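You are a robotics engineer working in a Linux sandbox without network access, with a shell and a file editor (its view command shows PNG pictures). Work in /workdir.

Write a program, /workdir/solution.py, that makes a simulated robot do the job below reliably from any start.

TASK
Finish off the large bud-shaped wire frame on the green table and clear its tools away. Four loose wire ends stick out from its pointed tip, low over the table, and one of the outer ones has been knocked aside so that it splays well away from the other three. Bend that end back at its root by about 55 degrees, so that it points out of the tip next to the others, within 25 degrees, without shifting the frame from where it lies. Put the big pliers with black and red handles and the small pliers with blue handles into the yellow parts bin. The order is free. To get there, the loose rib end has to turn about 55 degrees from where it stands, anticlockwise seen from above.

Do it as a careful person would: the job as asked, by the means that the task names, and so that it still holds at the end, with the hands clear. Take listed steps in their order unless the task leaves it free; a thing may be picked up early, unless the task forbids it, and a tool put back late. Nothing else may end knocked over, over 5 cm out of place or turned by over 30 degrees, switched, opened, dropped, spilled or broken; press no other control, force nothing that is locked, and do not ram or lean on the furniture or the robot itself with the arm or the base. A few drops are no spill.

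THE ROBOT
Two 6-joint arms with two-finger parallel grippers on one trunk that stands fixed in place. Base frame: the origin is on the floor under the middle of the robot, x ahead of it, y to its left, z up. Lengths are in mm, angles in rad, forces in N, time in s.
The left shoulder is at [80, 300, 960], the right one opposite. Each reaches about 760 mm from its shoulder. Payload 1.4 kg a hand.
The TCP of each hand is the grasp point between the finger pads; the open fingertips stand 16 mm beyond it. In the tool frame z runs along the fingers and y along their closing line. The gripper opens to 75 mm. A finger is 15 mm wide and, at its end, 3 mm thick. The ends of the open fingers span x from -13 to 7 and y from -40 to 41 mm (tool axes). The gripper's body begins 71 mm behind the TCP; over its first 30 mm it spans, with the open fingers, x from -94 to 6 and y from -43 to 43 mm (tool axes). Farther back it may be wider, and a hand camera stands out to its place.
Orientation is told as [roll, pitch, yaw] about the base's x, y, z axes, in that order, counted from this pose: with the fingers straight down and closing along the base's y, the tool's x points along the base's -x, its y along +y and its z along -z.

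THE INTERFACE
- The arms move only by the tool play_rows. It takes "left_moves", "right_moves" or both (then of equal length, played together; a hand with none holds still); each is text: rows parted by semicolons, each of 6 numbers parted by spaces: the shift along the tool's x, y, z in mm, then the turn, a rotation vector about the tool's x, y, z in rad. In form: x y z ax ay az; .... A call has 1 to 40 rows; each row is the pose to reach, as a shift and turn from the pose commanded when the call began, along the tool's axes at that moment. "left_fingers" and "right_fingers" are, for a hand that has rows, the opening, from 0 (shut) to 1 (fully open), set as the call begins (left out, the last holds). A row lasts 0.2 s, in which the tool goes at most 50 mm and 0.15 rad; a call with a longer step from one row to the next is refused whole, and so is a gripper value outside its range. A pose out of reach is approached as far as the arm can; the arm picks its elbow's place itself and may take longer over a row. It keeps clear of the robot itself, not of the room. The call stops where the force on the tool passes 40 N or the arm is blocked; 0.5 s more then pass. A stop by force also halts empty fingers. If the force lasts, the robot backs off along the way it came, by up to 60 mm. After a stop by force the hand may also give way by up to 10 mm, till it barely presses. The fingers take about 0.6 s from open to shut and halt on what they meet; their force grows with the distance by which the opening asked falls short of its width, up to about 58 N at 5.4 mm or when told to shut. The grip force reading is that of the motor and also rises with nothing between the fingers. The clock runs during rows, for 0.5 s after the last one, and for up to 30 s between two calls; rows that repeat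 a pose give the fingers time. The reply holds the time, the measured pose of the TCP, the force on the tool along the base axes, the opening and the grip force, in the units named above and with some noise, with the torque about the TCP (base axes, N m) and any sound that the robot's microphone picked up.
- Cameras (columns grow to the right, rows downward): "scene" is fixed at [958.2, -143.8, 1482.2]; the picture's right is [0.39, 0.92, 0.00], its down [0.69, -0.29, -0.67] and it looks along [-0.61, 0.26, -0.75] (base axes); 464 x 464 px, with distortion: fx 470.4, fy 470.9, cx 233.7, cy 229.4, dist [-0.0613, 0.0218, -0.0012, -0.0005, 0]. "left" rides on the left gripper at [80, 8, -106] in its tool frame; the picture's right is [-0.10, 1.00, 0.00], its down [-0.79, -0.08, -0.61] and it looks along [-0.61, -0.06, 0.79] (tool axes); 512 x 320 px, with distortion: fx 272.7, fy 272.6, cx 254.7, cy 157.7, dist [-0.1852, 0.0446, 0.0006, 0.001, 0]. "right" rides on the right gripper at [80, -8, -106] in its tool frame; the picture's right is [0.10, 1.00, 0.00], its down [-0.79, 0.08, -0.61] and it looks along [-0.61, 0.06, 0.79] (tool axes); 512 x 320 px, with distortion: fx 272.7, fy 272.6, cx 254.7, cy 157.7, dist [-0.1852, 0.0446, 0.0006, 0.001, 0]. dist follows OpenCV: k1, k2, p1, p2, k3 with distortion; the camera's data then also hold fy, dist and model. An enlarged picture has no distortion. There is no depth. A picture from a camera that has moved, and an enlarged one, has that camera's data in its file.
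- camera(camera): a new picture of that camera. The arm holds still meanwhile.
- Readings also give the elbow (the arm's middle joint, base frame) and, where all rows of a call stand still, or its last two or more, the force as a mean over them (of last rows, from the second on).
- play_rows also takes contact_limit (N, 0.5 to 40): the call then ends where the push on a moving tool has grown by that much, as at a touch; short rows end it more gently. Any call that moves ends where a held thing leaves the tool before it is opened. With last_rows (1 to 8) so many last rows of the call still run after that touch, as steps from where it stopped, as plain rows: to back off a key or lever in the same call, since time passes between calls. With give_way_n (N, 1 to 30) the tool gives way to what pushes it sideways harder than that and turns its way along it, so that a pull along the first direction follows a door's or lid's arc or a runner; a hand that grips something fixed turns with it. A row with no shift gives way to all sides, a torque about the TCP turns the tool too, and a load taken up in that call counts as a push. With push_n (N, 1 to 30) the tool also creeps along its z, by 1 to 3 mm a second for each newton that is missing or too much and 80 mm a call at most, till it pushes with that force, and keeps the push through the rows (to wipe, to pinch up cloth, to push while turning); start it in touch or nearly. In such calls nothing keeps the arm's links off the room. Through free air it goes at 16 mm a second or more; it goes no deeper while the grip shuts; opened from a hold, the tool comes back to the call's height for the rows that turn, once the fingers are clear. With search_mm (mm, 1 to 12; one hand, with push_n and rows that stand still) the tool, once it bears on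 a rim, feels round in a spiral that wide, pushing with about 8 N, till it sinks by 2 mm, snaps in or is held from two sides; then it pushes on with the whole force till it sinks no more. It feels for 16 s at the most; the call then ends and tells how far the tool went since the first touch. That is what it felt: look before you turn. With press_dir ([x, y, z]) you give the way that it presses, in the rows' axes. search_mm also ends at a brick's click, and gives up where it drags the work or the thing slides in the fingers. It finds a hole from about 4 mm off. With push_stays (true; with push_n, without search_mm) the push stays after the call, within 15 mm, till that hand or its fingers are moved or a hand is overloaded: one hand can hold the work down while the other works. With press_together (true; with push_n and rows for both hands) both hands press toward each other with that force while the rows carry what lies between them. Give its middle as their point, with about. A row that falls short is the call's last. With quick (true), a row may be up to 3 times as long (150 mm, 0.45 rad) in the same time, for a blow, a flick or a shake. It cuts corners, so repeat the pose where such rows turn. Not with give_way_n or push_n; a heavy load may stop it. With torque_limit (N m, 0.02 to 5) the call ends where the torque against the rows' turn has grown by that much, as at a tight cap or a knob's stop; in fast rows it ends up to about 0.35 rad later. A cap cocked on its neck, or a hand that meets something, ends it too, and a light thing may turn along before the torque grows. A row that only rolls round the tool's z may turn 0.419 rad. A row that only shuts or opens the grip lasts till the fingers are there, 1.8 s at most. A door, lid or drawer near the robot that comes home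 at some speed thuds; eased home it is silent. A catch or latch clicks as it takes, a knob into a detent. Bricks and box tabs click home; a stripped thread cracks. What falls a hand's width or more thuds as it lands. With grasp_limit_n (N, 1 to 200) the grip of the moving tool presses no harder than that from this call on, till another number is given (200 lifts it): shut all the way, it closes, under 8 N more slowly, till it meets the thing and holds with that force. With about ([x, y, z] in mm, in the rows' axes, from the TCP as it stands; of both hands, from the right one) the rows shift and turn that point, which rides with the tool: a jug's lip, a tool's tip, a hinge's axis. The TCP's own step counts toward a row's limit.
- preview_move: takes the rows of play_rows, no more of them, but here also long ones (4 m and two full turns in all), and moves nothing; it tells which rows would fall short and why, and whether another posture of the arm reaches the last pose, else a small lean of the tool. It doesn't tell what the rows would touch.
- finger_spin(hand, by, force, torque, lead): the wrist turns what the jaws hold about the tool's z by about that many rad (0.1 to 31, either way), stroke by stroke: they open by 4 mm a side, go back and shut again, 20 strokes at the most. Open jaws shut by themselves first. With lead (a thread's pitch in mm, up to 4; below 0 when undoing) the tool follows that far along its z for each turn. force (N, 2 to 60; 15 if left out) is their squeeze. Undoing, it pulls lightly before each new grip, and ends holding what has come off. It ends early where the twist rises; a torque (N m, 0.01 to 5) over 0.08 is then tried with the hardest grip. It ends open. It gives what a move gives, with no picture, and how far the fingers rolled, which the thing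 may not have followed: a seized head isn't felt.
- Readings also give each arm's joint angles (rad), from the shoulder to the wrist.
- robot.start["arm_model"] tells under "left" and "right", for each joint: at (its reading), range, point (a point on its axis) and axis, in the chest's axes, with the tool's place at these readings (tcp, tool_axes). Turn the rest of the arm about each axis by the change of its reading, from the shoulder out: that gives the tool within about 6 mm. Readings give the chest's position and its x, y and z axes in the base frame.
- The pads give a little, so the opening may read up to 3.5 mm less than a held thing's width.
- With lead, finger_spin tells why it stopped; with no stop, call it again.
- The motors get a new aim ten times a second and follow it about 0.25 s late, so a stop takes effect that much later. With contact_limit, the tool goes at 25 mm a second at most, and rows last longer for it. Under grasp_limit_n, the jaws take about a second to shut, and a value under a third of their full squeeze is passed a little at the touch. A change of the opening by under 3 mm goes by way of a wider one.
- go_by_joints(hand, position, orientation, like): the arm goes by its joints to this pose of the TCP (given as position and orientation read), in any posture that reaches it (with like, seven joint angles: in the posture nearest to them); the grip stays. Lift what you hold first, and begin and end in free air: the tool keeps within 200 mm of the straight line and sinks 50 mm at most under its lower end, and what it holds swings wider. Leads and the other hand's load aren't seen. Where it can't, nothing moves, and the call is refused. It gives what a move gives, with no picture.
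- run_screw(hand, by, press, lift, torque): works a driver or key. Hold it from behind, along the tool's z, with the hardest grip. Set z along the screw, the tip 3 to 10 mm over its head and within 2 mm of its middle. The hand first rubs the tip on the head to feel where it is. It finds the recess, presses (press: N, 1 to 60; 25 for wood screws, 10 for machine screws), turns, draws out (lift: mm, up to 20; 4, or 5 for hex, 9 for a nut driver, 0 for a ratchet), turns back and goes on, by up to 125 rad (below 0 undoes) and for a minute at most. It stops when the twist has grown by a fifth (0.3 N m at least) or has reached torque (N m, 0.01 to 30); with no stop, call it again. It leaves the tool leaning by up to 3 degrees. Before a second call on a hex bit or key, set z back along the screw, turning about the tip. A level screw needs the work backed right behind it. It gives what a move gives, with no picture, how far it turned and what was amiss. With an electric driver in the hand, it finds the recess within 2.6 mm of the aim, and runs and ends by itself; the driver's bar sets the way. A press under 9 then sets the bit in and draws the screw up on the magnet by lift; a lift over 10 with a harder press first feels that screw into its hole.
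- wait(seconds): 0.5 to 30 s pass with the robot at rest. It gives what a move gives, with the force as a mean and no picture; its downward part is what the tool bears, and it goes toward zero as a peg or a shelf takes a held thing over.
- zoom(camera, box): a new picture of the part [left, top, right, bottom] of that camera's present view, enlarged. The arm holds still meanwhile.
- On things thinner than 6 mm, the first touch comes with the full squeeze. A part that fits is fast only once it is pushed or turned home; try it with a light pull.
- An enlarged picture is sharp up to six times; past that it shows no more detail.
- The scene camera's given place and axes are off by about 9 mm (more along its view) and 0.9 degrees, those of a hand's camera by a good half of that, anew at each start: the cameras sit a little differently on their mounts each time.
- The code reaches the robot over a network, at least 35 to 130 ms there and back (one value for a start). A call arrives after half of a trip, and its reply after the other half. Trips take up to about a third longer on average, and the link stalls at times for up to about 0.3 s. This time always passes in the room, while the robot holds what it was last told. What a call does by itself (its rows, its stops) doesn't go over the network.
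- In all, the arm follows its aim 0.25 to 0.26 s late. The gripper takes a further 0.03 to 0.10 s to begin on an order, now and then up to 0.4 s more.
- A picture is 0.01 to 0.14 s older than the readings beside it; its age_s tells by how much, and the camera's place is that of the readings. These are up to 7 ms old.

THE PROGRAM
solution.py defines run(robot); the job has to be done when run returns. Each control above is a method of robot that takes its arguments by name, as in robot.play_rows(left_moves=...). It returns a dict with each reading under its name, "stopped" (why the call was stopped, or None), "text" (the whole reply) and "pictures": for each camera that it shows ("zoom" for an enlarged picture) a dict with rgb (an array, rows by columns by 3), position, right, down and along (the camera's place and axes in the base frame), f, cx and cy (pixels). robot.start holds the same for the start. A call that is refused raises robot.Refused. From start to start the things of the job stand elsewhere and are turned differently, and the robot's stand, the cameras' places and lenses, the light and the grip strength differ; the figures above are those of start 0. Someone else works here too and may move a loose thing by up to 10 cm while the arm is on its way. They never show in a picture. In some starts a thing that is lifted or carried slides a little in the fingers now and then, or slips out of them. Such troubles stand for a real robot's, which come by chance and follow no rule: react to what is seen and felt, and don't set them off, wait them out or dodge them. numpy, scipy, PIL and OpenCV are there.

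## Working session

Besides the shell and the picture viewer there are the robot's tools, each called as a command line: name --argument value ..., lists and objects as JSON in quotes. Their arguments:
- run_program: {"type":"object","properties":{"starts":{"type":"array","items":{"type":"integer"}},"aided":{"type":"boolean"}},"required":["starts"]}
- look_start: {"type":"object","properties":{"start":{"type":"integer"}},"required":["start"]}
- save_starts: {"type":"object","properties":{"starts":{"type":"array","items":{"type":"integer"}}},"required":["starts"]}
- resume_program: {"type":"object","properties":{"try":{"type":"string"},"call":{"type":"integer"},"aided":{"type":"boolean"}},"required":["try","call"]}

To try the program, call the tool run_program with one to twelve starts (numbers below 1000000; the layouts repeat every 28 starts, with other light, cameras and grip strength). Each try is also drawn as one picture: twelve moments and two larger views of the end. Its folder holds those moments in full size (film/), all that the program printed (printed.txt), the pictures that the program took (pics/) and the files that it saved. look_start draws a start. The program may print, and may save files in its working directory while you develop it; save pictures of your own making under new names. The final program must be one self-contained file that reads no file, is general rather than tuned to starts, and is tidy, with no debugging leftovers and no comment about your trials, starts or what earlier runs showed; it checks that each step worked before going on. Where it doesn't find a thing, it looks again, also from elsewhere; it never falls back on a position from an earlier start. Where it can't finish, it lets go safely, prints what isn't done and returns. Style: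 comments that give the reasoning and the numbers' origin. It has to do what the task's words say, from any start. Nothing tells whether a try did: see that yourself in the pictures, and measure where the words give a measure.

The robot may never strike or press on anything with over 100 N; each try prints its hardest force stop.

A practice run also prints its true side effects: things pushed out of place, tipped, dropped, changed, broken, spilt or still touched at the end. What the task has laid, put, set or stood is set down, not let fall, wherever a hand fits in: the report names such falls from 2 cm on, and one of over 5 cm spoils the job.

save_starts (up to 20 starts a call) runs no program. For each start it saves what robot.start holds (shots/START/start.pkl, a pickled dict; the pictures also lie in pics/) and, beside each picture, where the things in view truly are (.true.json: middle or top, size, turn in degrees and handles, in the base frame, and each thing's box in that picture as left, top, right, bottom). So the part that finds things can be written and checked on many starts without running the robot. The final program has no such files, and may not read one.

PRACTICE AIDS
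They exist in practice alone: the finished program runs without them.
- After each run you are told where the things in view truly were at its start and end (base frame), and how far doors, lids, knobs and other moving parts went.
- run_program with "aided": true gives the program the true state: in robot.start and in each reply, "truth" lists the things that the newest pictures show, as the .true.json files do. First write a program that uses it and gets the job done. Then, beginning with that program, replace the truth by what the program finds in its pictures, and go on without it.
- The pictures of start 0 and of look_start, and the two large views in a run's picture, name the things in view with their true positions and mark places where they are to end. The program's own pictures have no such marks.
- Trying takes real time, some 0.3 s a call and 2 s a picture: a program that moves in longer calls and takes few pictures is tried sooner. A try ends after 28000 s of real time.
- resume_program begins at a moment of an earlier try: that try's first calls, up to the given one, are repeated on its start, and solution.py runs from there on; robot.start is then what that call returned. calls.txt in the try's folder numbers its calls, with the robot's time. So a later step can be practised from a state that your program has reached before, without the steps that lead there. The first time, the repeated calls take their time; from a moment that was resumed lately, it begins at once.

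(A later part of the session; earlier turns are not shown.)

```bash
cd /workdir; ls; ls dev dev/src; wc -l dev/src/*.py; ls runs | tail -15; ls runs/042_start1008 runs/042_start1008/*
```

```text
__pycache__
dev
pics
runs
shots
solution.py
start0
viz
dev:
P1.npy
P2.npy
P3.npy
P4.npy
P5.npy
Pall.npy
build.sh
cands.pkl
e1.py
e2.py
e3.py
ed.py
errfit.py
fake.py
final.sh
final_v1.py
h_bend_old.py
handshape.py
lg.sh
lib0.py
lines.pkl
lint.py
load.py
mont.py
montage.py
reach.py
rec1.py
rec10.py
rec11.py
rec12.py
rec13.py
rec2.py
rec3.py
rec4.py
rec5.py
rec6.py
rec7.py
rec8.py
rec9.py
src
src_old
src_v2
src_v3
src_v4
t.py
t_bb.py
t_bend.py
t_bend2.py
t_bend3.py
t_bend4.py
t_bend5.py
t_bin.py
t_bn.py
t_bn2.py
t_ctl.py
t_dr.py
t_edge.py
t_f.py
t_f2.py
t_fb.py
t_fb2.py
t_fg.py
t_fg2.py
t_fi.py
t_fp.py
t_fr.py
t_fr2.py
t_fr3.py
t_fr4.py
t_h.py
t_ih.py
t_kin.py
t_lay.py
t_lim.py
t_log.py
t_man.py
t_mv.py
t_o.py
t_ov.py
t_ov2.py
t_ov3.py
t_pin.py
t_pl.py
t_plan.py
t_pp.py
t_pt.py
t_q.py
t_scene.py
t_sf.py
t_sh.py
t_tab.py
t_v.py
tab.py
tab2.py
tab3.py
tips1.py
v1.py
votes.npz
wm.py
x1.py
x10.py
x11.py
x12.py
x13.py
x14.py
x15.py
x16.py
x2.py
x3.py
x4.py
x5.py
x6.py
x7.py
x8.py
x9.py
xlib.py

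dev/src:
a_base.py
b_model.py
c_frame.py
d_arm.py
e_room.py
f_move.py
g_see.py
g_things.py
h_bend.py
i_plan.py
j_stow.py
k_run.py
   186 dev/src/a_base.py
    70 dev/src/b_model.py
   131 dev/src/c_frame.py
   144 dev/src/d_arm.py
    99 dev/src/e_room.py
   258 dev/src/f_move.py
   227 dev/src/g_see.py
   255 dev/src/g_things.py
   272 dev/src/h_bend.py
   201 dev/src/i_plan.py
   313 dev/src/j_stow.py
   101 dev/src/k_run.py
  2257 total
037_start57
037_start58
037_start65
037_start68
037_start82
038_start68
039_start68
040_start1008
040_start1011
040_start1012
040_start1013
040_start1015
040_start1016
041_start1008
042_start1008
runs/042_start1008/calls.txt
runs/042_start1008/film.png
runs/042_start1008/log.txt
runs/042_start1008/moves.txt
runs/042_start1008/printed.txt
runs/042_start1008/solution.py

runs/042_start1008:
calls.txt
film
film.png
log.txt
moves.txt
pics
printed.txt
solution.py

runs/042_start1008/film:
00_0s.png
01_24s.png
02_29s.png
03_44s.png
04_60s.png
05_81s.png
06_87s.png
07_107s.png
08_120s.png
09_135s.png
10_148s.png
11_148s.png

runs/042_start1008/pics:
091_left.json
091_left.png
092_scene.json
092_scene.png
093_zoom.json
093_zoom.png
```

```bash
cd /workdir; cat runs/040_start1008/calls.txt | sed -n 50,85p | cut -c1-420; cat runs/040_start1008/printed.txt | head -60
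```

```text
50 110.7 s play_rows
51 111.8 s wait
52 111.9 s zoom
53 113.1 s wait
54 113.2 s camera
55 116.6 s play_rows
56 117.7 s wait
57 117.8 s camera
58 120.1 s play_rows
59 121.3 s play_rows
60 122.7 s play_rows
61 123.8 s play_rows
62 125.0 s play_rows
63 126.2 s play_rows
64 127.2 s play_rows
65 128.6 s play_rows
66 130.0 s play_rows
67 131.9 s play_rows
68 133.5 s play_rows
69 135.1 s play_rows
70 136.2 s wait
71 136.2 s camera
72 147.9 s play_rows
73 150.7 s play_rows
74 153.3 s play_rows
75 154.4 s wait
76 154.4 s camera
77 161.2 s play_rows
78 162.6 s play_rows
79 165.8 s play_rows
80 168.6 s play_rows
81 171.4 s play_rows
82 173.9 s play_rows
83 175.9 s play_rows
84 177.1 s play_rows
85 178.2 s play_rows
Trouble: the parts bin isn't where it was.
Trouble: the parts bin can't be found.
Trouble: the parts bin can't be found.
Trouble: the parts bin can't be found.
Trouble: the parts bin can't be found.
Trouble: the parts bin can't be found.
Trouble: the parts bin can't be found.
Trouble: the parts bin can't be found.
Trouble: the parts bin can't be found.
Trouble: the parts bin can't be found.
NOT DONE: The big pliers are not in the bin.
Trouble: the parts bin can't be found.
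Trouble: the parts bin can't be found.
Trouble: the parts bin can't be found.
Trouble: the parts bin can't be found.
Trouble: the parts bin can't be found.
Trouble: the parts bin can't be found.
Trouble: the parts bin can't be found.
Trouble: the parts bin can't be found.
Trouble: the parts bin can't be found.
Trouble: the parts bin can't be found.
NOT DONE: The blue pliers are not in the bin.
Trouble: the parts bin can't be found.
```

```bash
cd /workdir/dev/src; cat a_base.py b_model.py d_arm.py
```

```text
"""Put both pairs of pliers into the parts bin, and bend the frame's splayed wire end back.

The arms are soft, and a hand lies up to 6 degrees off its readings, so nothing is done by the
readings alone. The wire frame is the landmark. The scene camera finds it by a model of its wires,
and each look at it with a hand's camera tells where that hand truly is. Bin, mandrel and pliers
are found by laying their outlines on maps of their colours. Holds and ways are planned among
these things, with hand, arm and load taken as sets of balls.

Each pair of pliers is taken by one handle and set down on the bin's floor. Then the left hand holds
the frame by a hoop, while the right one pushes the wire end round its root with the flat of a
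finger, and measures from two sides how far it has turned. After any trouble the hands let go
safely, the table is surveyed anew, and the step is tried again.

Lengths are in mm and angles in rad. Poses are 4 x 4 matrices, in the base frame unless it is said
otherwise. A twist is a rotation vector followed by a shift.
"""

from itertools import product

import cv2
import numpy as np
from scipy import ndimage
from scipy.linalg import block_diag
from scipy.spatial import ConvexHull, cKDTree
from scipy.spatial.transform import Rotation

TABLE = 720.0  # the measured height of the table's top
X, Y, Z = np.eye(3)
DICE = np.random.default_rng(0)  # for the searches; seeded, so that they can be repeated


class Trouble(Exception):
    """A step that could not be done."""


# ---------------------------------------------------------------- geometry

def rot(vector):
    """Rotation matrices from rotation vectors. Most helpers here take one item or an array."""
    matrices = Rotation.from_rotvec(np.reshape(vector, (-1, 3))).as_matrix()
    return matrices.reshape(*np.shape(vector), 3)


def rotvec(matrix):
    return Rotation.from_matrix(matrix.reshape(-1, 3, 3)).as_rotvec().reshape(matrix.shape[:-1])


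def turn(axis, angle):
    return rot(np.multiply.outer(angle, axis))


def unit(v):
    return v / np.linalg.norm(v, axis=-1, keepdims=True)


def dot(a, b):
    return (a * b).sum(-1)


def pose(place, axes=np.eye(3)):
    place, axes = np.asarray(place, float), np.asarray(axes, float)
    T = np.zeros(np.broadcast_shapes(place.shape[:-1], axes.shape[:-2]) + (4, 4))
    T[..., :3, :3], T[..., :3, 3], T[..., 3, 3] = axes, place, 1
    return T


def lying(x, y, yaw, z=TABLE):
    """The pose of a level thing."""
    return pose(np.stack(np.broadcast_arrays(x, y, z), -1), turn(Z, yaw))


def heading(T):
    return np.arctan2(T[..., 1, 0], T[..., 0, 0])


def carry(T, points):
    """Points given in the axes of T, in the base frame."""
    return points @ np.swapaxes(T[..., :3, :3], -1, -2) + T[..., None, :3, 3]


def nudged(T, twist):
    """T turned about its own origin by twist[:3] and shifted by twist[3:] (base axes)."""
    return pose(T[..., :3, 3] + twist[..., 3:], rot(twist[..., :3]) @ T[..., :3, :3])


def twist_between(A, B):
    """The twist that nudges A onto B."""
    spin = rotvec(B[..., :3, :3] @ np.swapaxes(A[..., :3, :3], -1, -2))
    return np.concatenate([spin, B[..., :3, 3] - A[..., :3, 3]], -1)


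def apart(A, B):
    return np.linalg.norm((A - B)[..., :3, 3], axis=-1)


def inside_of(T, points):
    """Points of the base frame in the axes of T."""
    return (points - T[:3, 3]) @ T[:3, :3]


def along_line(corners, step):
    """Evenly spaced points on a polyline."""
    corners = np.asarray(corners, float)
    length = np.r_[0, np.cumsum(np.linalg.norm(np.diff(corners, axis=0), axis=1))]
    at = np.linspace(0, length[-1], int(np.ceil(length[-1] / step)) + 1)
    return np.stack([np.interp(at, length, column) for column in corners.T], 1)


def grid(*axes):
    return np.stack(np.meshgrid(*axes, indexing="ij"), -1).reshape(-1, len(axes))


def short_of(value, wanted, scale):
    """A price that rises with the square of what is missing, and is 1 for scale."""
    return (np.maximum(wanted - value, 0) / scale) ** 2


def search(cost, low, high, count=3000, rounds=6):
    """The cheapest row between low and high, and its cost: random rows, then ever smaller
    changes to the best 20. cost takes many rows at once."""
    low, high = np.array([low, high], float)
    rows = DICE.uniform(low, high, (count, len(low)))
    for k in range(rounds + 1):
        costs = cost(rows)
        order = np.argsort(costs)[:20]
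        kept = rows[order]
        changes = DICE.normal(0, 0.08 * 0.7 ** k, (15, *kept.shape)) * (high - low)
        rows = np.clip(np.vstack([kept, *(kept + changes)]), low, high)
    return kept[0], costs[order[0]]


# ---------------------------------------------------------------- pictures

class View:
    """A picture as a pinhole camera; pose has the axes right, down and along."""

    def __init__(self, picture):
        self.rgb, self.f = picture["rgb"], picture["f"]
        self.centre = np.array([picture["cx"], picture["cy"]])
        axes = np.array([picture[k] for k in ("right", "down", "along")], float).T
        self.pose = pose(picture["position"], rot(rotvec(axes)))
        self.valid = np.ones(self.rgb.shape[:2], bool)
        if "dist" in picture:
            self.straighten(picture)

    def straighten(self, picture):
        """Take the lens' distortion out. Half as many pixels again keep thin wires sharp,
        and a canvas a fifth wider keeps the edges, which move outwards."""
        def matrix(fx, fy):
            return np.array([[fx, 0, self.centre[0]], [0, fy, self.centre[1]], [0, 0, 1]])
        lens = matrix(self.f, picture["fy"])
        size = (np.array(self.rgb.shape[1::-1]) * 1.8).astype(int)
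        self.f, self.centre = 1.5 * self.f, size / 2
        maps = cv2.initUndistortRectifyMap(lens, np.asarray(picture["dist"], float), None,
                                           matrix(self.f, self.f), size, cv2.CV_32FC1)
        self.valid = cv2.remap(self.valid.astype(np.uint8), *maps, cv2.INTER_NEAREST) > 0
        self.rgb = cv2.remap(self.rgb, *maps, cv2.INTER_CUBIC, borderMode=cv2.BORDER_REPLICATE)

    def project(self, points, camera=None):
        """Pixels and depths of points, for the view's own pose or another."""
        camera = self.pose if camera is None else camera
        local = (points - camera[:3, 3]) @ camera[:3, :3]
        depth = local[..., 2]
        return local[..., :2] * (self.f / np.maximum(depth, 1))[..., None] + self.centre, depth

    def rays(self, pixels):
        """Directions through pixels, in the camera's axes, with a depth of 1."""
        flat = (np.asarray(pixels, float) - self.centre) / self.f
        return np.concatenate([flat, np.ones(flat.shape[:-1] + (1,))], -1)

    def on_plane(self, pixels, z):
        rays = self.rays(pixels) @ self.pose[:3, :3].T
        return self.pose[:3, 3] + rays * (z - self.pose[2, 3]) / np.minimum(rays[..., 2:], -1e-3)


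def sample(image, pixels):
    """Values of an image at pixels, 0 outside it."""
    return ndimage.map_coordinates(image, np.moveaxis(pixels, -1, 0)[::-1], np.float32, order=1)


def disc(size):
    return cv2.getStructuringElement(cv2.MORPH_ELLIPSE, (size, size))


def blur(image, sigma):
    return cv2.GaussianBlur(image.astype(np.float32), (0, 0), sigma)


# ---------------------------------------------------------------- the wire frame

# The frame's own axes sit on the table under its middle, with z up and its pointed tip towards -y.
# Its ribs and hoops, triangulated from pictures of it from many sides: the corners x,y,z of each
# wire, and a semicolon between two wires.
RIBS = """
-206,6,185 -197,-30,162 -187,-44,150 -178,-60,141 -173,-69,131 -168,-74,124 -163,-78,118
-153,-86,111 -136,-97,102 -119,-104,93 -64,-127,57; -67,-99,31 -81,-89,33 -106,-65,37 -131,-42,43
-153,-18,51 -183,17,65 -191,31,72 -198,62,83 -201,72,90 -205,88,106; -13,-138,26 -57,-117,40
-105,-86,55 -126,-70,62 -159,-39,74 -167,-29,80 -181,-13,92 -193,3,101 -198,19,109 -206,54,129;
-184,23,68 -172,43,50 -158,62,34 -148,73,25 -131,87,13 -115,95,3; -106,121,6 -121,120,14
-150,121,37 -161,120,48 -169,116,56 -181,105,66 -190,90,74 -200,58,94 -206,40,116; -10,-131,20
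-34,-103,19 -64,-72,14 -92,-37,13 -118,-6,17 -126,5,20 -148,43,25 -157,63,30 -161,73,33 -170,98,48
-172,118,60; -156,84,207 -129,84,208 -100,86,212 -62,84,211 -31,84,214 -15,81,212 4,77,212
29,74,216 49,73,215 66,70,213 101,70,209 124,65,206 143,62,202; -174,-105,181 -172,-108,179
-164,-113,170 -147,-121,151 -126,-134,128 -110,-142,114 -96,-144,103 -40,-151,64 -13,-154,42;
53,180,0 53,139,2 52,105,1; -190,119,96 -181,121,101 -161,127,121 -144,132,133 -134,135,139
-122,138,143; -126,143,137 -149,137,118 -162,134,105 -175,130,88; -92,149,140 -80,150,139
-60,150,141 -48,146,143 -19,141,153 1,136,158 22,131,157 44,129,159 58,130,158 82,130,154
96,129,153 102,128,153 130,122,150 169,110,148; -126,116,173 -108,115,176 -82,117,183 -68,116,184
-40,111,183 -14,112,186 -2,112,185 26,110,179 56,112,178 78,111,175 99,109,173 121,108,172
153,101,166; -53,121,176 -60,112,185 -72,95,197 -78,80,214 -83,65,225 -94,40,239; -17,-185,150
-6,-187,150 28,-190,143 41,-190,142 57,-186,136 68,-180,129 80,-172,123; -108,139,149 -88,138,152
-72,137,159 -56,133,165 -42,129,168 -25,125,170 3,125,169 32,120,169 46,118,170 76,112,174;
-97,107,1 -99,119,5 -103,128,10 -108,140,18 -111,159,27 -111,165,32; -160,-87,125 -155,-98,132
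-146,-118,142 -134,-135,151 -125,-145,159; 90,-129,48 115,-116,60 151,-96,71 168,-82,87 177,-74,92
184,-65,100; -148,72,222 -111,68,222 -81,68,227 -44,67,226 -20,66,227 -3,66,225 19,64,223 61,62,224
78,59,222 121,48,222 138,44,217; 45,-154,34 74,-151,51 98,-146,64 146,-128,96 158,-123,106;
-125,-80,70 -107,-124,99 -94,-145,114 -87,-152,118 -78,-159,120 -56,-170,123 -47,-173,126;
-146,99,191 -116,98,197 -101,96,197 -90,95,199 -64,92,208 -49,91,209 -14,85,205 8,88,204 55,89,195
90,92,194 106,90,190 125,85,190 138,80,192 155,70,193; -141,152,62 -137,153,64 -122,159,73
-104,166,88 -92,168,101 -80,166,115; -170,-98,233 -156,-116,213 -140,-136,181 -128,-144,166
-119,-148,157 -98,-149,136 -75,-153,112 -52,-155,90; -192,-17,224 -177,10,226 -167,26,227
-156,47,229; -191,115,103 -182,113,116 -162,115,143 -146,117,162 -139,116,169; -48,149,141
-18,151,139 0,151,139 68,143,137 110,138,134; -118,27,8 -123,27,13 -142,21,26 -151,13,37 -159,4,45
-161,-7,53 -161,-28,66 -160,-48,82 -161,-52,87; -74,132,2 -62,138,1 -39,146,2 -20,150,2 -2,152,2
80,144,2 103,140,2; -169,-43,248 -171,-25,243 -168,-5,238 -159,14,236 -143,42,236; 88,-142,54
83,-137,45 81,-133,40 81,-129,37 84,-117,28; -30,-185,190 1,-189,203 11,-190,205 28,-191,204
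50,-191,197 72,-186,188 91,-177,179 109,-167,164 128,-157,141; -31,-168,94 -47,-158,82 -53,-153,78
-57,-145,75; 75,180,17 78,180,20 90,177,42 100,171,64 107,168,79 114,162,92; -30,168,117
-14,165,121 0,166,121 14,166,120 43,164,113 65,161,117 96,155,116 110,153,117 118,151,118;
-165,136,67 -121,163,43 -112,169,36; -61,-80,17 -63,-87,22 -65,-97,28 -63,-116,44; 54,159,114
56,149,127 70,130,150 71,122,158 70,115,170; -100,-110,273 -98,-124,263 -94,-141,251 -91,-151,240
-87,-162,224 -77,-171,202 -64,-178,180 -52,-181,159 -44,-179,141; 47,-141,23 61,-130,26 72,-121,26;
-32,136,152 -31,129,163 -32,111,183 -33,100,193 -36,77,210 -37,69,219 -41,60,227 -51,46,238;
-36,-183,192 -47,-169,228 -47,-165,239 -47,-157,252 -49,-153,257 -58,-130,277 -59,-121,284;
-14,-170,78 -12,-169,76 -4,-168,58 1,-167,52; 45,-180,101 51,-177,97 68,-164,78 82,-154,68
88,-147,63; -7,-175,104 -13,-180,124 -20,-184,144 -29,-185,170; 160,137,104 161,140,100 156,147,83
145,156,55 138,163,38; -114,51,234 -104,49,235 -79,45,241 -52,45,243 -33,42,241 -20,42,241
-3,42,243 12,43,243 24,42,240 41,38,237 75,37,238 101,30,234 116,27,234; 29,174,97 64,170,99
115,162,98 134,156,101 144,151,101 154,145,98; 85,-170,136 98,-173,160 104,-172,169 108,-170,179
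112,-164,191 115,-149,209 122,-138,225; 97,-103,29 121,-85,35; 38,-162,49 55,-168,76 65,-170,92
74,-169,109; -205,24,133 -206,19,137 -202,-3,158 -199,-23,178 -195,-43,204; 28,174,102 28,167,111
28,162,115 28,156,122 26,145,134 27,133,152 25,124,166 21,113,175 18,101,188 16,92,195; 38,-181,99
40,-184,106 45,-186,125 56,-187,160 60,-188,180 63,-188,192 66,-186,204 69,-182,216 69,-177,227
70,-163,248 67,-150,261 64,-138,270 63,-129,276; 102,70,203 101,56,215 96,35,231 96,25,236
97,20,240; 81,-161,75 101,-159,95 116,-158,115 127,-155,125; 14,84,205 13,81,209 4,59,226 -2,42,237
-7,25,254; -19,-170,91 -29,-175,108 -38,-177,127; -59,-102,292 -61,-70,287 -63,-37,281; 3,-187,210
4,-187,219 4,-184,229 4,-179,239 4,-173,247 -1,-153,273 -5,-126,288; -44,-164,247 -34,-167,246
-8,-179,233 6,-183,227 24,-185,225 42,-185,224 61,-182,224 75,-176,223 105,-160,213 123,-150,202;
118,93,168 126,81,187 128,67,201 127,51,214 121,27,230; -74,43,243 -66,40,243 -32,31,251 -1,21,254
18,17,256 32,12,260; -21,175,104 13,170,103 43,164,105; 60,79,198 60,66,214 58,53,227 54,39,235
51,19,245 52,9,252; -74,-132,268 -45,-140,274 -8,-146,275; 153,95,170 143,72,189 142,61,198
140,48,212 139,41,218; 118,-58,256 118,-40,255 115,-19,255 111,-6,254 108,3,252; 154,21,221
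160,10,220 168,-3,217 179,-23,205 183,-31,203; 159,-61,232 153,-52,234 134,-13,242 126,0,244
118,11,241; 27,-150,273 52,-148,269 65,-144,266 86,-133,263 100,-123,256; 134,-65,246 135,-47,246
133,-33,248 130,-22,250 122,-9,252 110,4,250
"""


# ---------------------------------------------------------------- the arms' build

# Read off robot.start["arm_model"]: a turning base, three joints in the arm's upright plane,
# a joint that leans the hand out of that plane, and a roll.
UPPER_ARM, FOREARM, WRIST_LINK, SHOULDER_OUT, ELBOW_CRANK = 264.0, 252.3, 73.9, 20.0, 0.240
HUB = np.array([-43.7, 0.0, -166.5])  # where the last two axes meet, in the tool's axes
LOWEST = np.array([-2.58, -1.53, 0.45, -1.53, -1.53, -2.05])  # the elbow stays short of straight
HIGHEST = np.array([3.01, 2.05, 3.05, 1.53, 1.53, 2.05])
OPEN = 75.0  # the gripper's full opening


def joints_for(base, T):
    """Joint angles that give the poses T; out of reach, the elbow is straight."""
    R = T[..., :3, :3]
    hub = T[..., :3, 3] + R @ HUB - base
    swing = np.arctan2(hub[..., 1], hub[..., 0])
    local = turn(Z, -swing) @ R
    pitch = np.arctan2(local[..., 0, 2], local[..., 2, 2]) % (2 * np.pi)
    local = turn(Y, -pitch) @ local
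    lean = np.arcsin(np.clip(local[..., 1, 2], -1, 1))
    roll = np.arctan2(-local[..., 0, 1], local[..., 0, 0])
    out = np.hypot(hub[..., 0], hub[..., 1]) - SHOULDER_OUT - WRIST_LINK * np.sin(pitch)
    up = hub[..., 2] - WRIST_LINK * np.cos(pitch)
    fold = np.arccos(np.clip((out ** 2 + up ** 2 - UPPER_ARM ** 2 - FOREARM ** 2)
                             / (2 * UPPER_ARM * FOREARM), -1, 1))
    shoulder = np.arctan2(out, up) - np.arctan2(FOREARM * np.sin(fold),
                                                UPPER_ARM + FOREARM * np.cos(fold))
    elbow = fold + ELBOW_CRANK
    return np.stack([swing, shoulder, elbow, pitch - shoulder - elbow, lean, roll], -1)


def chain(base, q):
    """For joint angles: the tool's pose, a point on each joint's axis, and the axes."""
    swing, shoulder, elbow, wrist, lean, roll = np.moveaxis(q, -1, 0)
    plane = turn(Z, swing)
    out, side = plane[..., 0], plane[..., 1]
    points = [base + 0 * out, base + SHOULDER_OUT * out]
    for length, slope in ((UPPER_ARM, shoulder), (FOREARM, shoulder + elbow - ELBOW_CRANK),
                          (WRIST_LINK, shoulder + elbow + wrist)):
        link = plane @ turn(Y, slope)
        points.append(points[-1] + length * link[..., 2])
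    R = link @ turn(X, -lean) @ turn(Z, roll)
    axes = [plane[..., 2], side, side, side, link[..., 0], R[..., 2]]
    return pose(points[-1] - R @ HUB, R), np.stack(points + points[-1:], -2), np.stack(axes, -2)


def joint_room(q):
    """How far the tightest joint is from its limit."""
    return np.minimum(q - LOWEST, HIGHEST - q).min(-1)


def hand_balls():
    """The shut hand as balls in the tool's axes, measured in pictures of it: x, y, z, radius, and
    the share of the opening by which the ball moves along y. A finger is a flat pad that tapers
    from its root (x -92 to 6, 24 mm thick, at z -45) to its tip."""
    edges = [[(6, 2, 16), (6, 2, -45)], [(-12, 2, 16), (-50, 2, -25), (-92, 2, -45)],
             [(-3, 3, 16), (-8, 12, -15), (-12, 24, -45)], [(6, 24, -50), (-92, 24, -50)],
             [(-25, 14, -25), (-60, 18, -42)]]
    finger = np.vstack([along_line(edge, 11) for edge in edges])
    body = grid(np.linspace(-84, -4, 6), np.linspace(-33, 33, 5), [-68, -86])
    motor = grid([-44], [0], [-105, -125, -145])
    bracket, camera = grid(np.linspace(-10, 70, 7), [0], [-120]), grid([88], [-16, 0, 16], [-116])
    parts = [(finger, 1, 0.5), (finger * [1, -1, 1], 1, -0.5), (body, 11, 0), (motor, 33, 0),
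             ([(-82, 0, -104)], 19, 0), (bracket, 10, 0), (camera, 17, 0)]
    return np.array([[*point, radius, share] for points, radius, share in parts
                     for point in points])


HAND = hand_balls()


def arm_balls(base, q):
    """The wrist's motors and the two long links as balls, measured in pictures of the arm."""
    _, points, axes = chain(base, q)
    shoulder, elbow, wrist, hub = (points[..., k, :] for k in (1, 2, 3, 4))
    across, out, down = axes[..., 3, :], -axes[..., 4, :], unit(hub - wrist)
    # The motor that leans the hand is a block 60 mm across that stands out by 93 mm.
    balls = [(hub + s * out, 38) for s in (0, 28, 56)]
    balls += [(hub + 78 * out + a * across + b * down, 19) for a, b in grid([-16, 16], [-16, 16])]
    balls += [(wrist + s * across, 40) for s in (-15, 15)] + [((hub + wrist) / 2, 42)]
    balls += [(wrist + s * (elbow - wrist), 45) for s in (0.2, 0.4, 0.6, 0.8, 1)]
    balls += [((shoulder + elbow) / 2, 50)]
    return np.stack([centre for centre, _ in balls], -2), np.array([r for _, r in balls])


class Misreading:
    """How a hand's true pose differs from the read one, learnt from views of the frame.

    Most of it acts as fixed offsets of the six joints (about 0.035 rad, for the 2 to 6 degrees
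    that the hand is off by), of the arm's base (12 mm, as the scene camera placed the frame) and
    of the camera on its mount. The rest changes smoothly with posture. Both are one Gaussian
    process, whose value is the twist from the read pose to the true one."""

    SPREAD = np.array([0.035] * 6 + [12, 12, 5] + [0.008] * 3 + [1.5] * 3)
    REST = np.array([0.007] * 3 + [2.5] * 3)

    def __init__(self, base):
        self.base = base
        self.poses, self.twists, self.noises = np.zeros((0, 4, 4)), np.zeros(0), []

    def levers(self, T):
        """The twist at each pose for each of the 15 offsets at its usual size."""
        _, points, axes = chain(self.base, joints_for(self.base, T))
        J = np.zeros((len(T), 15, 6))
        J[:, :6] = np.concatenate([axes, np.cross(axes, T[:, None, :3, 3] - points)], -1)
        J[:, 6:9, 3:] = np.eye(3)
        J[:, 9:12, :3] = J[:, 12:, 3:] = np.swapaxes(T[:, :3, :3], 1, 2)
        return (np.swapaxes(J, 1, 2) * self.SPREAD).reshape(-1, 15)

    def covariance(self, A, B):
        """The smooth rest is alike within about 150 mm and 0.7 rad."""
        gaps = (A[:, None, :3] - B[None, :, :3]) / [1, 1, 1, 150]
        alike = np.exp(-(gaps ** 2).sum((2, 3)) / 2)
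        return self.levers(A) @ self.levers(B).T + np.kron(alike, np.diag(self.REST ** 2))

    def learn(self, read, true, noise):
        self.poses = np.r_[self.poses, read[None]]
        self.twists = np.r_[self.twists, twist_between(read, true)]
        self.noises.append(noise)
        self.inverse = np.linalg.inv(self.covariance(self.poses, self.poses)
                                     + block_diag(*self.noises))

    def twist(self, T):
        if not self.noises:
            return np.zeros(T.shape[:-2] + (6,))
        weights = self.inverse @ self.twists
        twists = self.covariance(T.reshape(-1, 4, 4), self.poses) @ weights
        return twists.reshape(T.shape[:-2] + (6,))

    def doubt(self, T):
        """The covariance of the twist at one pose."""
        left = self.covariance(T[None], T[None])
        if self.noises:
            shared = self.covariance(T[None], self.poses)
            left = left - shared @ self.inverse @ shared.T
        return left

    def true(self, read):
        return nudged(read, self.twist(read))

    def read(self, true):
        return nudged(true, -self.twist(nudged(true, -self.twist(true))))
```

```bash
cd /workdir/dev/src; cat e_room.py f_move.py
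```

```text
# ---------------------------------------------------------------- what is in the way

# A table of distances from the frame, in its axes, with a value every 6 mm.
FIELD_CORNER, FIELD_STEP = np.array([-300.0, -354.0, 0.0]), 6.0
# The bin and the mandrel, measured in pictures: half the width, half the length, the height.
# The bin's front, at -y, is low between two lips, and a ledge runs inside its back.
BIN_SIZE, MANDREL_SIZE = np.array([[72.5, 115.5, 125], [20, 20, 120]])
BIN_MOUTH, BIN_FRONT, BIN_FLOOR = 61.0, 61.0, 4.0
# Boxes are a middle and half sizes. Those of the bin stand for walls 7 mm thick with their ribs.
BIN_WALLS = [((0, 114, 0), (75, 3.5, 125)), ((0, 110, 118), (75, 4, 7)),
             ((0, -114, 0), (75, 3.5, BIN_FRONT)),
             *(((side * 71.5, 0, 0), (3.5, 117.5, 125)) for side in (1, -1)),
             *(((side * 68, -114, 0), (7, 3.5, 125)) for side in (1, -1))]
# The robot's own shelf, and the room on either side of it, which no camera has checked.
KEEP_OUT = [((0, 0, 0), (140, 450, 875)), *(((0, y, 0), (240, 300, 2000)) for y in (780, -780))]
# The table well to the left of the frame holds other wire work, which is too fine to be mapped.
OTHER_WORK = [((145, 725, 0), (300, 300, 180))]


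def placed(T, boxes):
    return [(T @ pose(middle), np.array(half, float)) for middle, half in boxes]


def box_distance(points, boxes):
    """Distance from the nearest of the boxes, negative inside one."""
    columns = np.ascontiguousarray(points.reshape(-1, 3).T, np.float32)
    distance = np.full(columns.shape[1], 1e3, np.float32)
    for T, half in boxes:
        back = np.linalg.inv(T).astype(np.float32)
        beyond = np.abs(back[:3, :3] @ columns + back[:3, 3:]) - np.float32(half)[:, None]
        outside = np.sqrt((np.maximum(beyond, 0) ** 2).sum(0))
        distance = np.minimum(distance, outside + np.minimum(beyond.max(0), 0))
    return distance.reshape(points.shape[:-1])


def frame_field():
    """Distances from the frame's hull and from what sticks out of it, but for the splayed end,
    on a grid 80 mm wider than the frame."""
    faces = ConvexHull(np.vstack([*RIB_LINES, THICK_HOOP])).equations.astype(np.float32)
    ends = cKDTree(wire_points(NEAT_ENDS + OTHER_ENDS)[0])
    layers = []
    for x in range(101):
        points = FIELD_CORNER + FIELD_STEP * grid([x], range(106), range(65))
        hull = (points.astype(np.float32) @ faces[:, :3].T + faces[:, 3]).max(1)
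        layers.append(np.minimum(hull, ends.query(points)[0] - 1).reshape(106, 65))
    return np.array(layers, np.float32)


class Room:
    """The things on the table, as far as they have been found."""

    def __init__(self):
        self.frame = self.bin = self.mandrel = None
        self.knows_front = False  # of the bin
        self.end = np.zeros(3)  # the splayed end's shape; None while it is to be touched
        self.arms, self.pliers = [], []
        self.target = None  # the pliers that are to be touched
        self.floor = TABLE  # hands keep above this
        self.field = frame_field()

    def move_bin(self, found):
        """What lies in the bin goes with it."""
        for pliers in self.pliers:
            if pliers.stowed:
                pliers.pose = found @ np.linalg.inv(self.bin) @ pliers.pose
        self.bin = found

    def boxes(self):
        boxes = placed(np.eye(4), KEEP_OUT) + placed(self.frame, OTHER_WORK)
        if self.bin is not None:
            boxes += placed(self.bin, BIN_WALLS)
        if self.mandrel is not None:
            boxes.append((self.mandrel, MANDREL_SIZE))
        if self.end is not None:
            root, *_, tip = carry(self.frame, end_corners(self.end))
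            axes = Rotation.align_vectors([tip - root], [X])[0].as_matrix()
            boxes.append((pose((root + tip) / 2, axes), np.array([38, 2, 2])))  # 76 mm long
        for pliers in self.pliers:
            if pliers.pose is not None and pliers is not self.target and not pliers.stowed:
                boxes += pliers.boxes()
        return boxes

    def distance(self, points):
        """Distance from all but the table."""
        cells = (inside_of(self.frame, points) - FIELD_CORNER) / FIELD_STEP
        from_frame = ndimage.map_coordinates(self.field, np.moveaxis(cells, -1, 0), order=1,
                                             mode="nearest")
        return np.minimum(from_frame, box_distance(points, self.boxes()))

    def beyond_table(self, points):
        """How far points may lie beyond the table's edge. It is square to the robot and reaches
        under all that stands on it, though the bin may overhang by 40 mm."""
        under_bin = carry(self.bin, (BIN_SIZE - 40) * grid([-1, 1], [-1, 1], [0]))
        lies = [pliers.pose for pliers in self.pliers if not pliers.stowed]
        known = np.vstack([carry(self.frame, WIRE), under_bin,
                           *(T[:3, 3] for T in lies if T is not None)])
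        return np.maximum(known.min(0) - points, points - known.max(0))[..., :2].max(-1)


# ---------------------------------------------------------------- moving an arm

JOINT_SWAY = np.array([450, 500, 350, 220, 200, 150])  # mm that the hand moves for 1 rad of each


def steps_between(A, B, step):
    """Poses after A straight up to B, at most step mm apart; 1 rad counts as 400 mm."""
    twist = twist_between(A, B)
    count = int(np.linalg.norm(twist * np.repeat([400, 1], 3)) / step) + 1
    return list(nudged(A, np.linspace(0, twist, count + 1)[1:]))


def joint_line(a, b, step):
    """Joint angles after a up to b, about step mm apart."""
    count = int(np.linalg.norm((b - a) * JOINT_SWAY) / step) + 1
    return np.linspace(a, b, count + 1)[1:]


def joint_way(ends, free):
    """Corners of a free way between two postures, or None. Two trees grow from the ends towards
    random postures till they meet (RRT-Connect); then the way's corners are cut."""
    def advance(a, b):
        line = joint_line(a, b, 12)
        return line[:np.argmin(np.r_[free(line), False])]

    def grow(tree, target):
        branch = min(tree, key=lambda way: dot(*[(way[-1] - target) * JOINT_SWAY] * 2))
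        line = advance(branch[-1], target)
        tree += [branch + [q] for q in line[::-4]]
        return branch + list(line[-1:])

    trees, target = ([[ends[0]]], [[ends[1]]]), ends[1]
    for k in range(500):
        first = grow(trees[k % 2], target)
        second = grow(trees[1 - k % 2], first[-1])
        if np.allclose(first[-1], second[-1]):
            way = second + first[-2::-1] if k % 2 else first + second[-2::-1]
            way = np.vstack([way[0], *(joint_line(a, b, 30) for a, b in zip(way, way[1:]))])
            corners = [0]
            while corners[-1] < len(way) - 1:
                at = corners[-1]
                corners.append(next((far for far in range(len(way) - 1, at + 1, -1)
                                     if free(joint_line(way[at], way[far], 12)).all()), at + 1))
            return way[corners]
        around = trees[1 - k % 2][DICE.integers(len(trees[1 - k % 2]))][-1]
        target = np.clip(around + DICE.normal(0, 110, 6) / JOINT_SWAY, LOWEST, HIGHEST)
    return None


class Arm:
    """One arm with its hand and camera. Poses are true ones unless they are called read."""

    def __init__(self, robot, name, room):
        self.robot, self.name, self.room = robot, name, room
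        room.arms.append(self)
        self.side = 1 if name == "left" else -1
        # The first joint's axis lies SHOULDER_OUT behind the shoulder at [80, 300].
        self.base = np.array([60, 300 * self.side, 0]) + np.array(robot.start["chest position"])
        self.misreading = Misreading(self.base)
        self.reply = robot.start
        self.opening = OPEN
        self.load = np.zeros((0, 5))  # balls like HAND's
        self.in_frame = False  # whether the fingers are among the frame's wires
        self.fingers = np.eye(4)  # the fingers' true place, in the tool axes that the camera has
        self.lead = np.zeros(6)  # by how much each joint's command is ahead of it

    def reading(self, name):
        return np.array(self.reply[f"{self.name}_{name}"], float)

    @property
    def read_pose(self):
        axes = Rotation.from_euler("xyz", self.reading("orientation")).as_matrix()
        return pose(self.reading("position"), axes * [-1, 1, -1])

    @property
    def pose(self):
        return self.true(self.read_pose)

    def true(self, read):
        return self.misreading.true(read) @ self.fingers

    def read(self, true):
        return self.misreading.read(true @ np.linalg.inv(self.fingers))

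    def reach(self, T):
        return joint_room(joints_for(self.base, self.read(T)))

    def balls(self, T, opening=None, loaded=True):
        """Centres (base frame) and radii of balls that stand for hand, load and arm."""
        hand = np.vstack([HAND, self.load]) if loaded else HAND
        spread = np.multiply.outer(self.opening if opening is None else opening, hand[:, 4:] * Y)
        centres, radii = arm_balls(self.base, joints_for(self.base, T))
        return (np.concatenate([carry(T, hand[:, :3] + spread), centres], -2),
                np.r_[hand[:, 3], radii])

    def gaps(self, T, opening):
        """How far each ball is from the room and from the other arm, which is made of a few
        big balls: its own big ones, and 75 mm round its fingers and its camera."""
        centres, radii = self.balls(T, opening)
        gaps = np.minimum(self.room.distance(centres), centres[..., 2] - self.room.floor)
        for other in set(self.room.arms) - {self}:
            hand = carry(other.pose, np.array([(-30, 0, -30), (-45, 0, -100), (55, 0, -110)]))
            links = arm_balls(other.base, joints_for(other.base, other.pose))[0]
            near = cKDTree(np.r_[hand, links]).query(centres, distance_upper_bound=250)[0]
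            gaps = np.minimum(gaps, near - 75)
        return gaps - radii, radii

    def clearance(self, T, opening=None):
        return self.gaps(T, opening)[0].min(-1)

    def roominess(self, T, opening=None):
        """Like clearance, but the fingertips, whose place is best known, may come twice as near."""
        gaps, radii = self.gaps(T, opening)
        return (gaps * np.where(radii < 2, 2, 1)).min(-1)

    def nearest_free(self, poses, margin):
        """Those of the poses that are in reach and keep the margin, the nearest first."""
        poses = poses[self.reach(poses) > 0.1]
        poses = poses[self.clearance(poses) > margin] if len(poses) else poses
        travel = joints_for(self.base, poses) - joints_for(self.base, self.pose)
        return poses[np.argsort(np.linalg.norm(travel, axis=1))]

    def play(self, read_poses, **options):
        """Go through read poses; returns why the arm stopped early, if it did.

        Friction makes a joint trail its command by a fixed angle, so one that turns back stands
        still for twice that. The commands lead by as much. In free air that angle measures 3 to
        7 mrad, and at the shoulder 25 mrad for each metre of reach."""
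        q = joints_for(self.base, np.r_[self.read_pose[None], read_poses])
        band = np.array([3, 0, 7, 5, 6, 5]) / 1000
        band[1] = 0.025e-3 * np.linalg.norm((read_poses[-1, :3, 3] - self.base)[:2])
        leads = [self.lead]
        for step in np.diff(q, axis=0):
            leads.append(np.clip(leads[-1] + band * step / 0.002, -band, band))
        commands = list(chain(self.base, q[:1] + leads[0])[0])
        for command in chain(self.base, q + leads)[0][1:]:
            commands += steps_between(commands[-1], command, 45)  # a row may go 50 mm, 0.15 rad
        commands = np.array(commands)
        if "opening" in options:
            self.opening = options.pop("opening")
            options[f"{self.name}_fingers"] = self.opening / OPEN
        # In 20 rows the tool turns by less than a half turn, so rotation vectors stay smooth.
        for first in range(0, len(commands) - 1, 20):
            rows = np.linalg.inv(commands[first]) @ commands[first + 1:first + 21]
            text = "; ".join(" ".join(f"{n:.4f}" for n in row)
                             for row in np.c_[rows[:, :3, 3], rotvec(rows[:, :3, :3])])
            self.reply = self.robot.play_rows(**{f"{self.name}_moves": text}, **options)
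            if self.reply["stopped"]:
                self.lead = np.zeros(6)
                return self.reply["stopped"]
        ahead = q[-1] + leads[-1] - joints_for(self.base, self.read_pose)
        self.lead = np.clip(ahead, -band, band)
        return None

    def glide(self, *goals, step=20.0, **options):
        """Straight through the goals, with no regard to the room, and a last row at rest."""
        rows = [self.read_pose]
        for goal in self.read(np.array(goals)):
            rows += steps_between(rows[-1], goal, step)
        return self.play(np.array(rows[1:] + rows[-1:]), **options)

    def rest(self):
        """Wait till the hand stands still: a picture is older than the readings that place it."""
        for _ in range(4):
            before = self.read_pose
            self.reply = self.robot.wait(seconds=0.5)
            if apart(before, self.read_pose) < 1:
                return
            print("REST", self.name, apart(before, self.read_pose).round(1), joints_for(self.base, before).round(2).tolist(), end=" ")  # DBG

    def settle(self, goal, within=2.0):
        """Repeat the remaining step till the TCP is there."""
        for _ in range(4):
            if apart(self.pose, goal) < within or self.glide(goal, step=5):
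                return

    def lower(self, most):
        """Straight down in steps of 7 mm till the hand no longer follows. The force reading is too
        rough to tell a touch, but the soft arm presses with only a few newtons for each step that
        it falls short, and half of that is taken back. Returns how far it got, or None if it met
        nothing."""
        start, steps = self.pose, []
        while sum(steps) < most:
            height = self.pose[2, 3]
            stopped = self.glide(pose([*start[:2, 3], height - 7], start[:3, :3]), step=4)
            steps.append(height - self.pose[2, 3])
            print("  low %.1f" % steps[-1], self.reading("ft_force"), stopped, end="")  # DBG
            if stopped:
                return sum(steps)
            # A first step that falls short may only have gone into the joints' friction.
            if len(steps) > 1 and abs(steps[-1]) < 3:
                self.glide(pose(0.5 * (14 - min(sum(steps[-2:]), 10)) * Z) @ self.pose)
                print("  eased %.1f" % (self.pose[2, 3] - height + steps[-1]), self.reading("ft_force"), end="")  # DBG
                return sum(steps)
        return None

    def grip(self, opening, **options):
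        """A stop by force also halts the fingers, and eases the hand off for another try."""
        for _ in range(3):
            if not self.play(np.array([self.read_pose] * 3), opening=opening, **options):
                return
            print("GRIP STOPPED", end=" ")  # DBG

    def carries_well(self, poses, ends, leeway):
        """Pliers may slip, so they stay over the table, not much higher than the bin's rim calls
        for, and under a hand that points down. Their free handle stays less than 6 degrees
        downhill, as it falls open from about 9 on. All four are told in mm. None need be better
        than at the way's ends, and the leeway eases them all."""
        poses = np.r_[ends, poses]
        downhill = -np.sign(self.load[:, 1].mean()) * poses[:, 2, 1]
        limits = ((self.room.beyond_table(poses[:, :3, 3]), -25), (poses[:, 2, 3], TABLE + 220),
                  (500 * downhill, 50), (200 * poses[:, 2, 2], -120))
        return np.all([value[2:] < max(*value[:2] + 15, most) + leeway
                       for value, most in limits], 0)

    def way_to(self, goal, margin):
        """A way that keeps the margin, or else most of it; close to its ends it need only be as
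        clear as they are."""
        ends = np.array([self.pose, goal])
        clear = self.clearance(ends)

        def free(q):
            poses = self.true(chain(self.base, q)[0])
            gone = np.linalg.norm(poses[:, None, :3, 3] - ends[:, :3, 3], axis=-1)
            near_ends = (clear - 0.2 * np.abs(clear) - 2 + 0.12 * gone).min(1)
            good = self.clearance(poses) > np.minimum(share * margin, near_ends)
            return good & self.carries_well(poses, ends, leeway) if len(self.load) else good

        for share, leeway in (1, 0), (1, 50), (0.8, 100), (0.6, 200):
            way = joint_way(joints_for(self.base, self.read(ends)), free)
            if way is not None:
                print("WAY", leeway, end=" ") if leeway else 0  # DBG
                return way
        raise Trouble(f"the {self.name} arm finds no free way")

    def go(self, goal, margin=30.0, step=20.0, **options):
        """By a free way, resting at its corners, which the trailing arm would cut otherwise."""
        way = self.way_to(goal, margin)
        q = np.vstack([np.r_[joint_line(a, b, step), [b]] for a, b in zip(way, way[1:])])
        stopped = self.play(chain(self.base, q)[0], **options)
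        if stopped:
            raise Trouble(f"the {self.name} arm was stopped on its way: {stopped}")

    def leave_frame(self):
        """Open no wider than the frame's meshes, and back out along the fingers."""
        if self.in_frame:
            self.grip(26)
            self.glide(self.pose @ pose(-80 * Z), step=8)
            self.in_frame = False

    def park(self):
        """Hand down, well above all low things, and swung out of the other arm's way."""
        axes = turn(Z, 0.3 * self.side) @ turn(Y, np.pi)
        goal = pose([370, 400 * self.side, 1000], axes)
        if apart(self.pose, goal) > 30:
            self.go(goal, 35, step=30)
```

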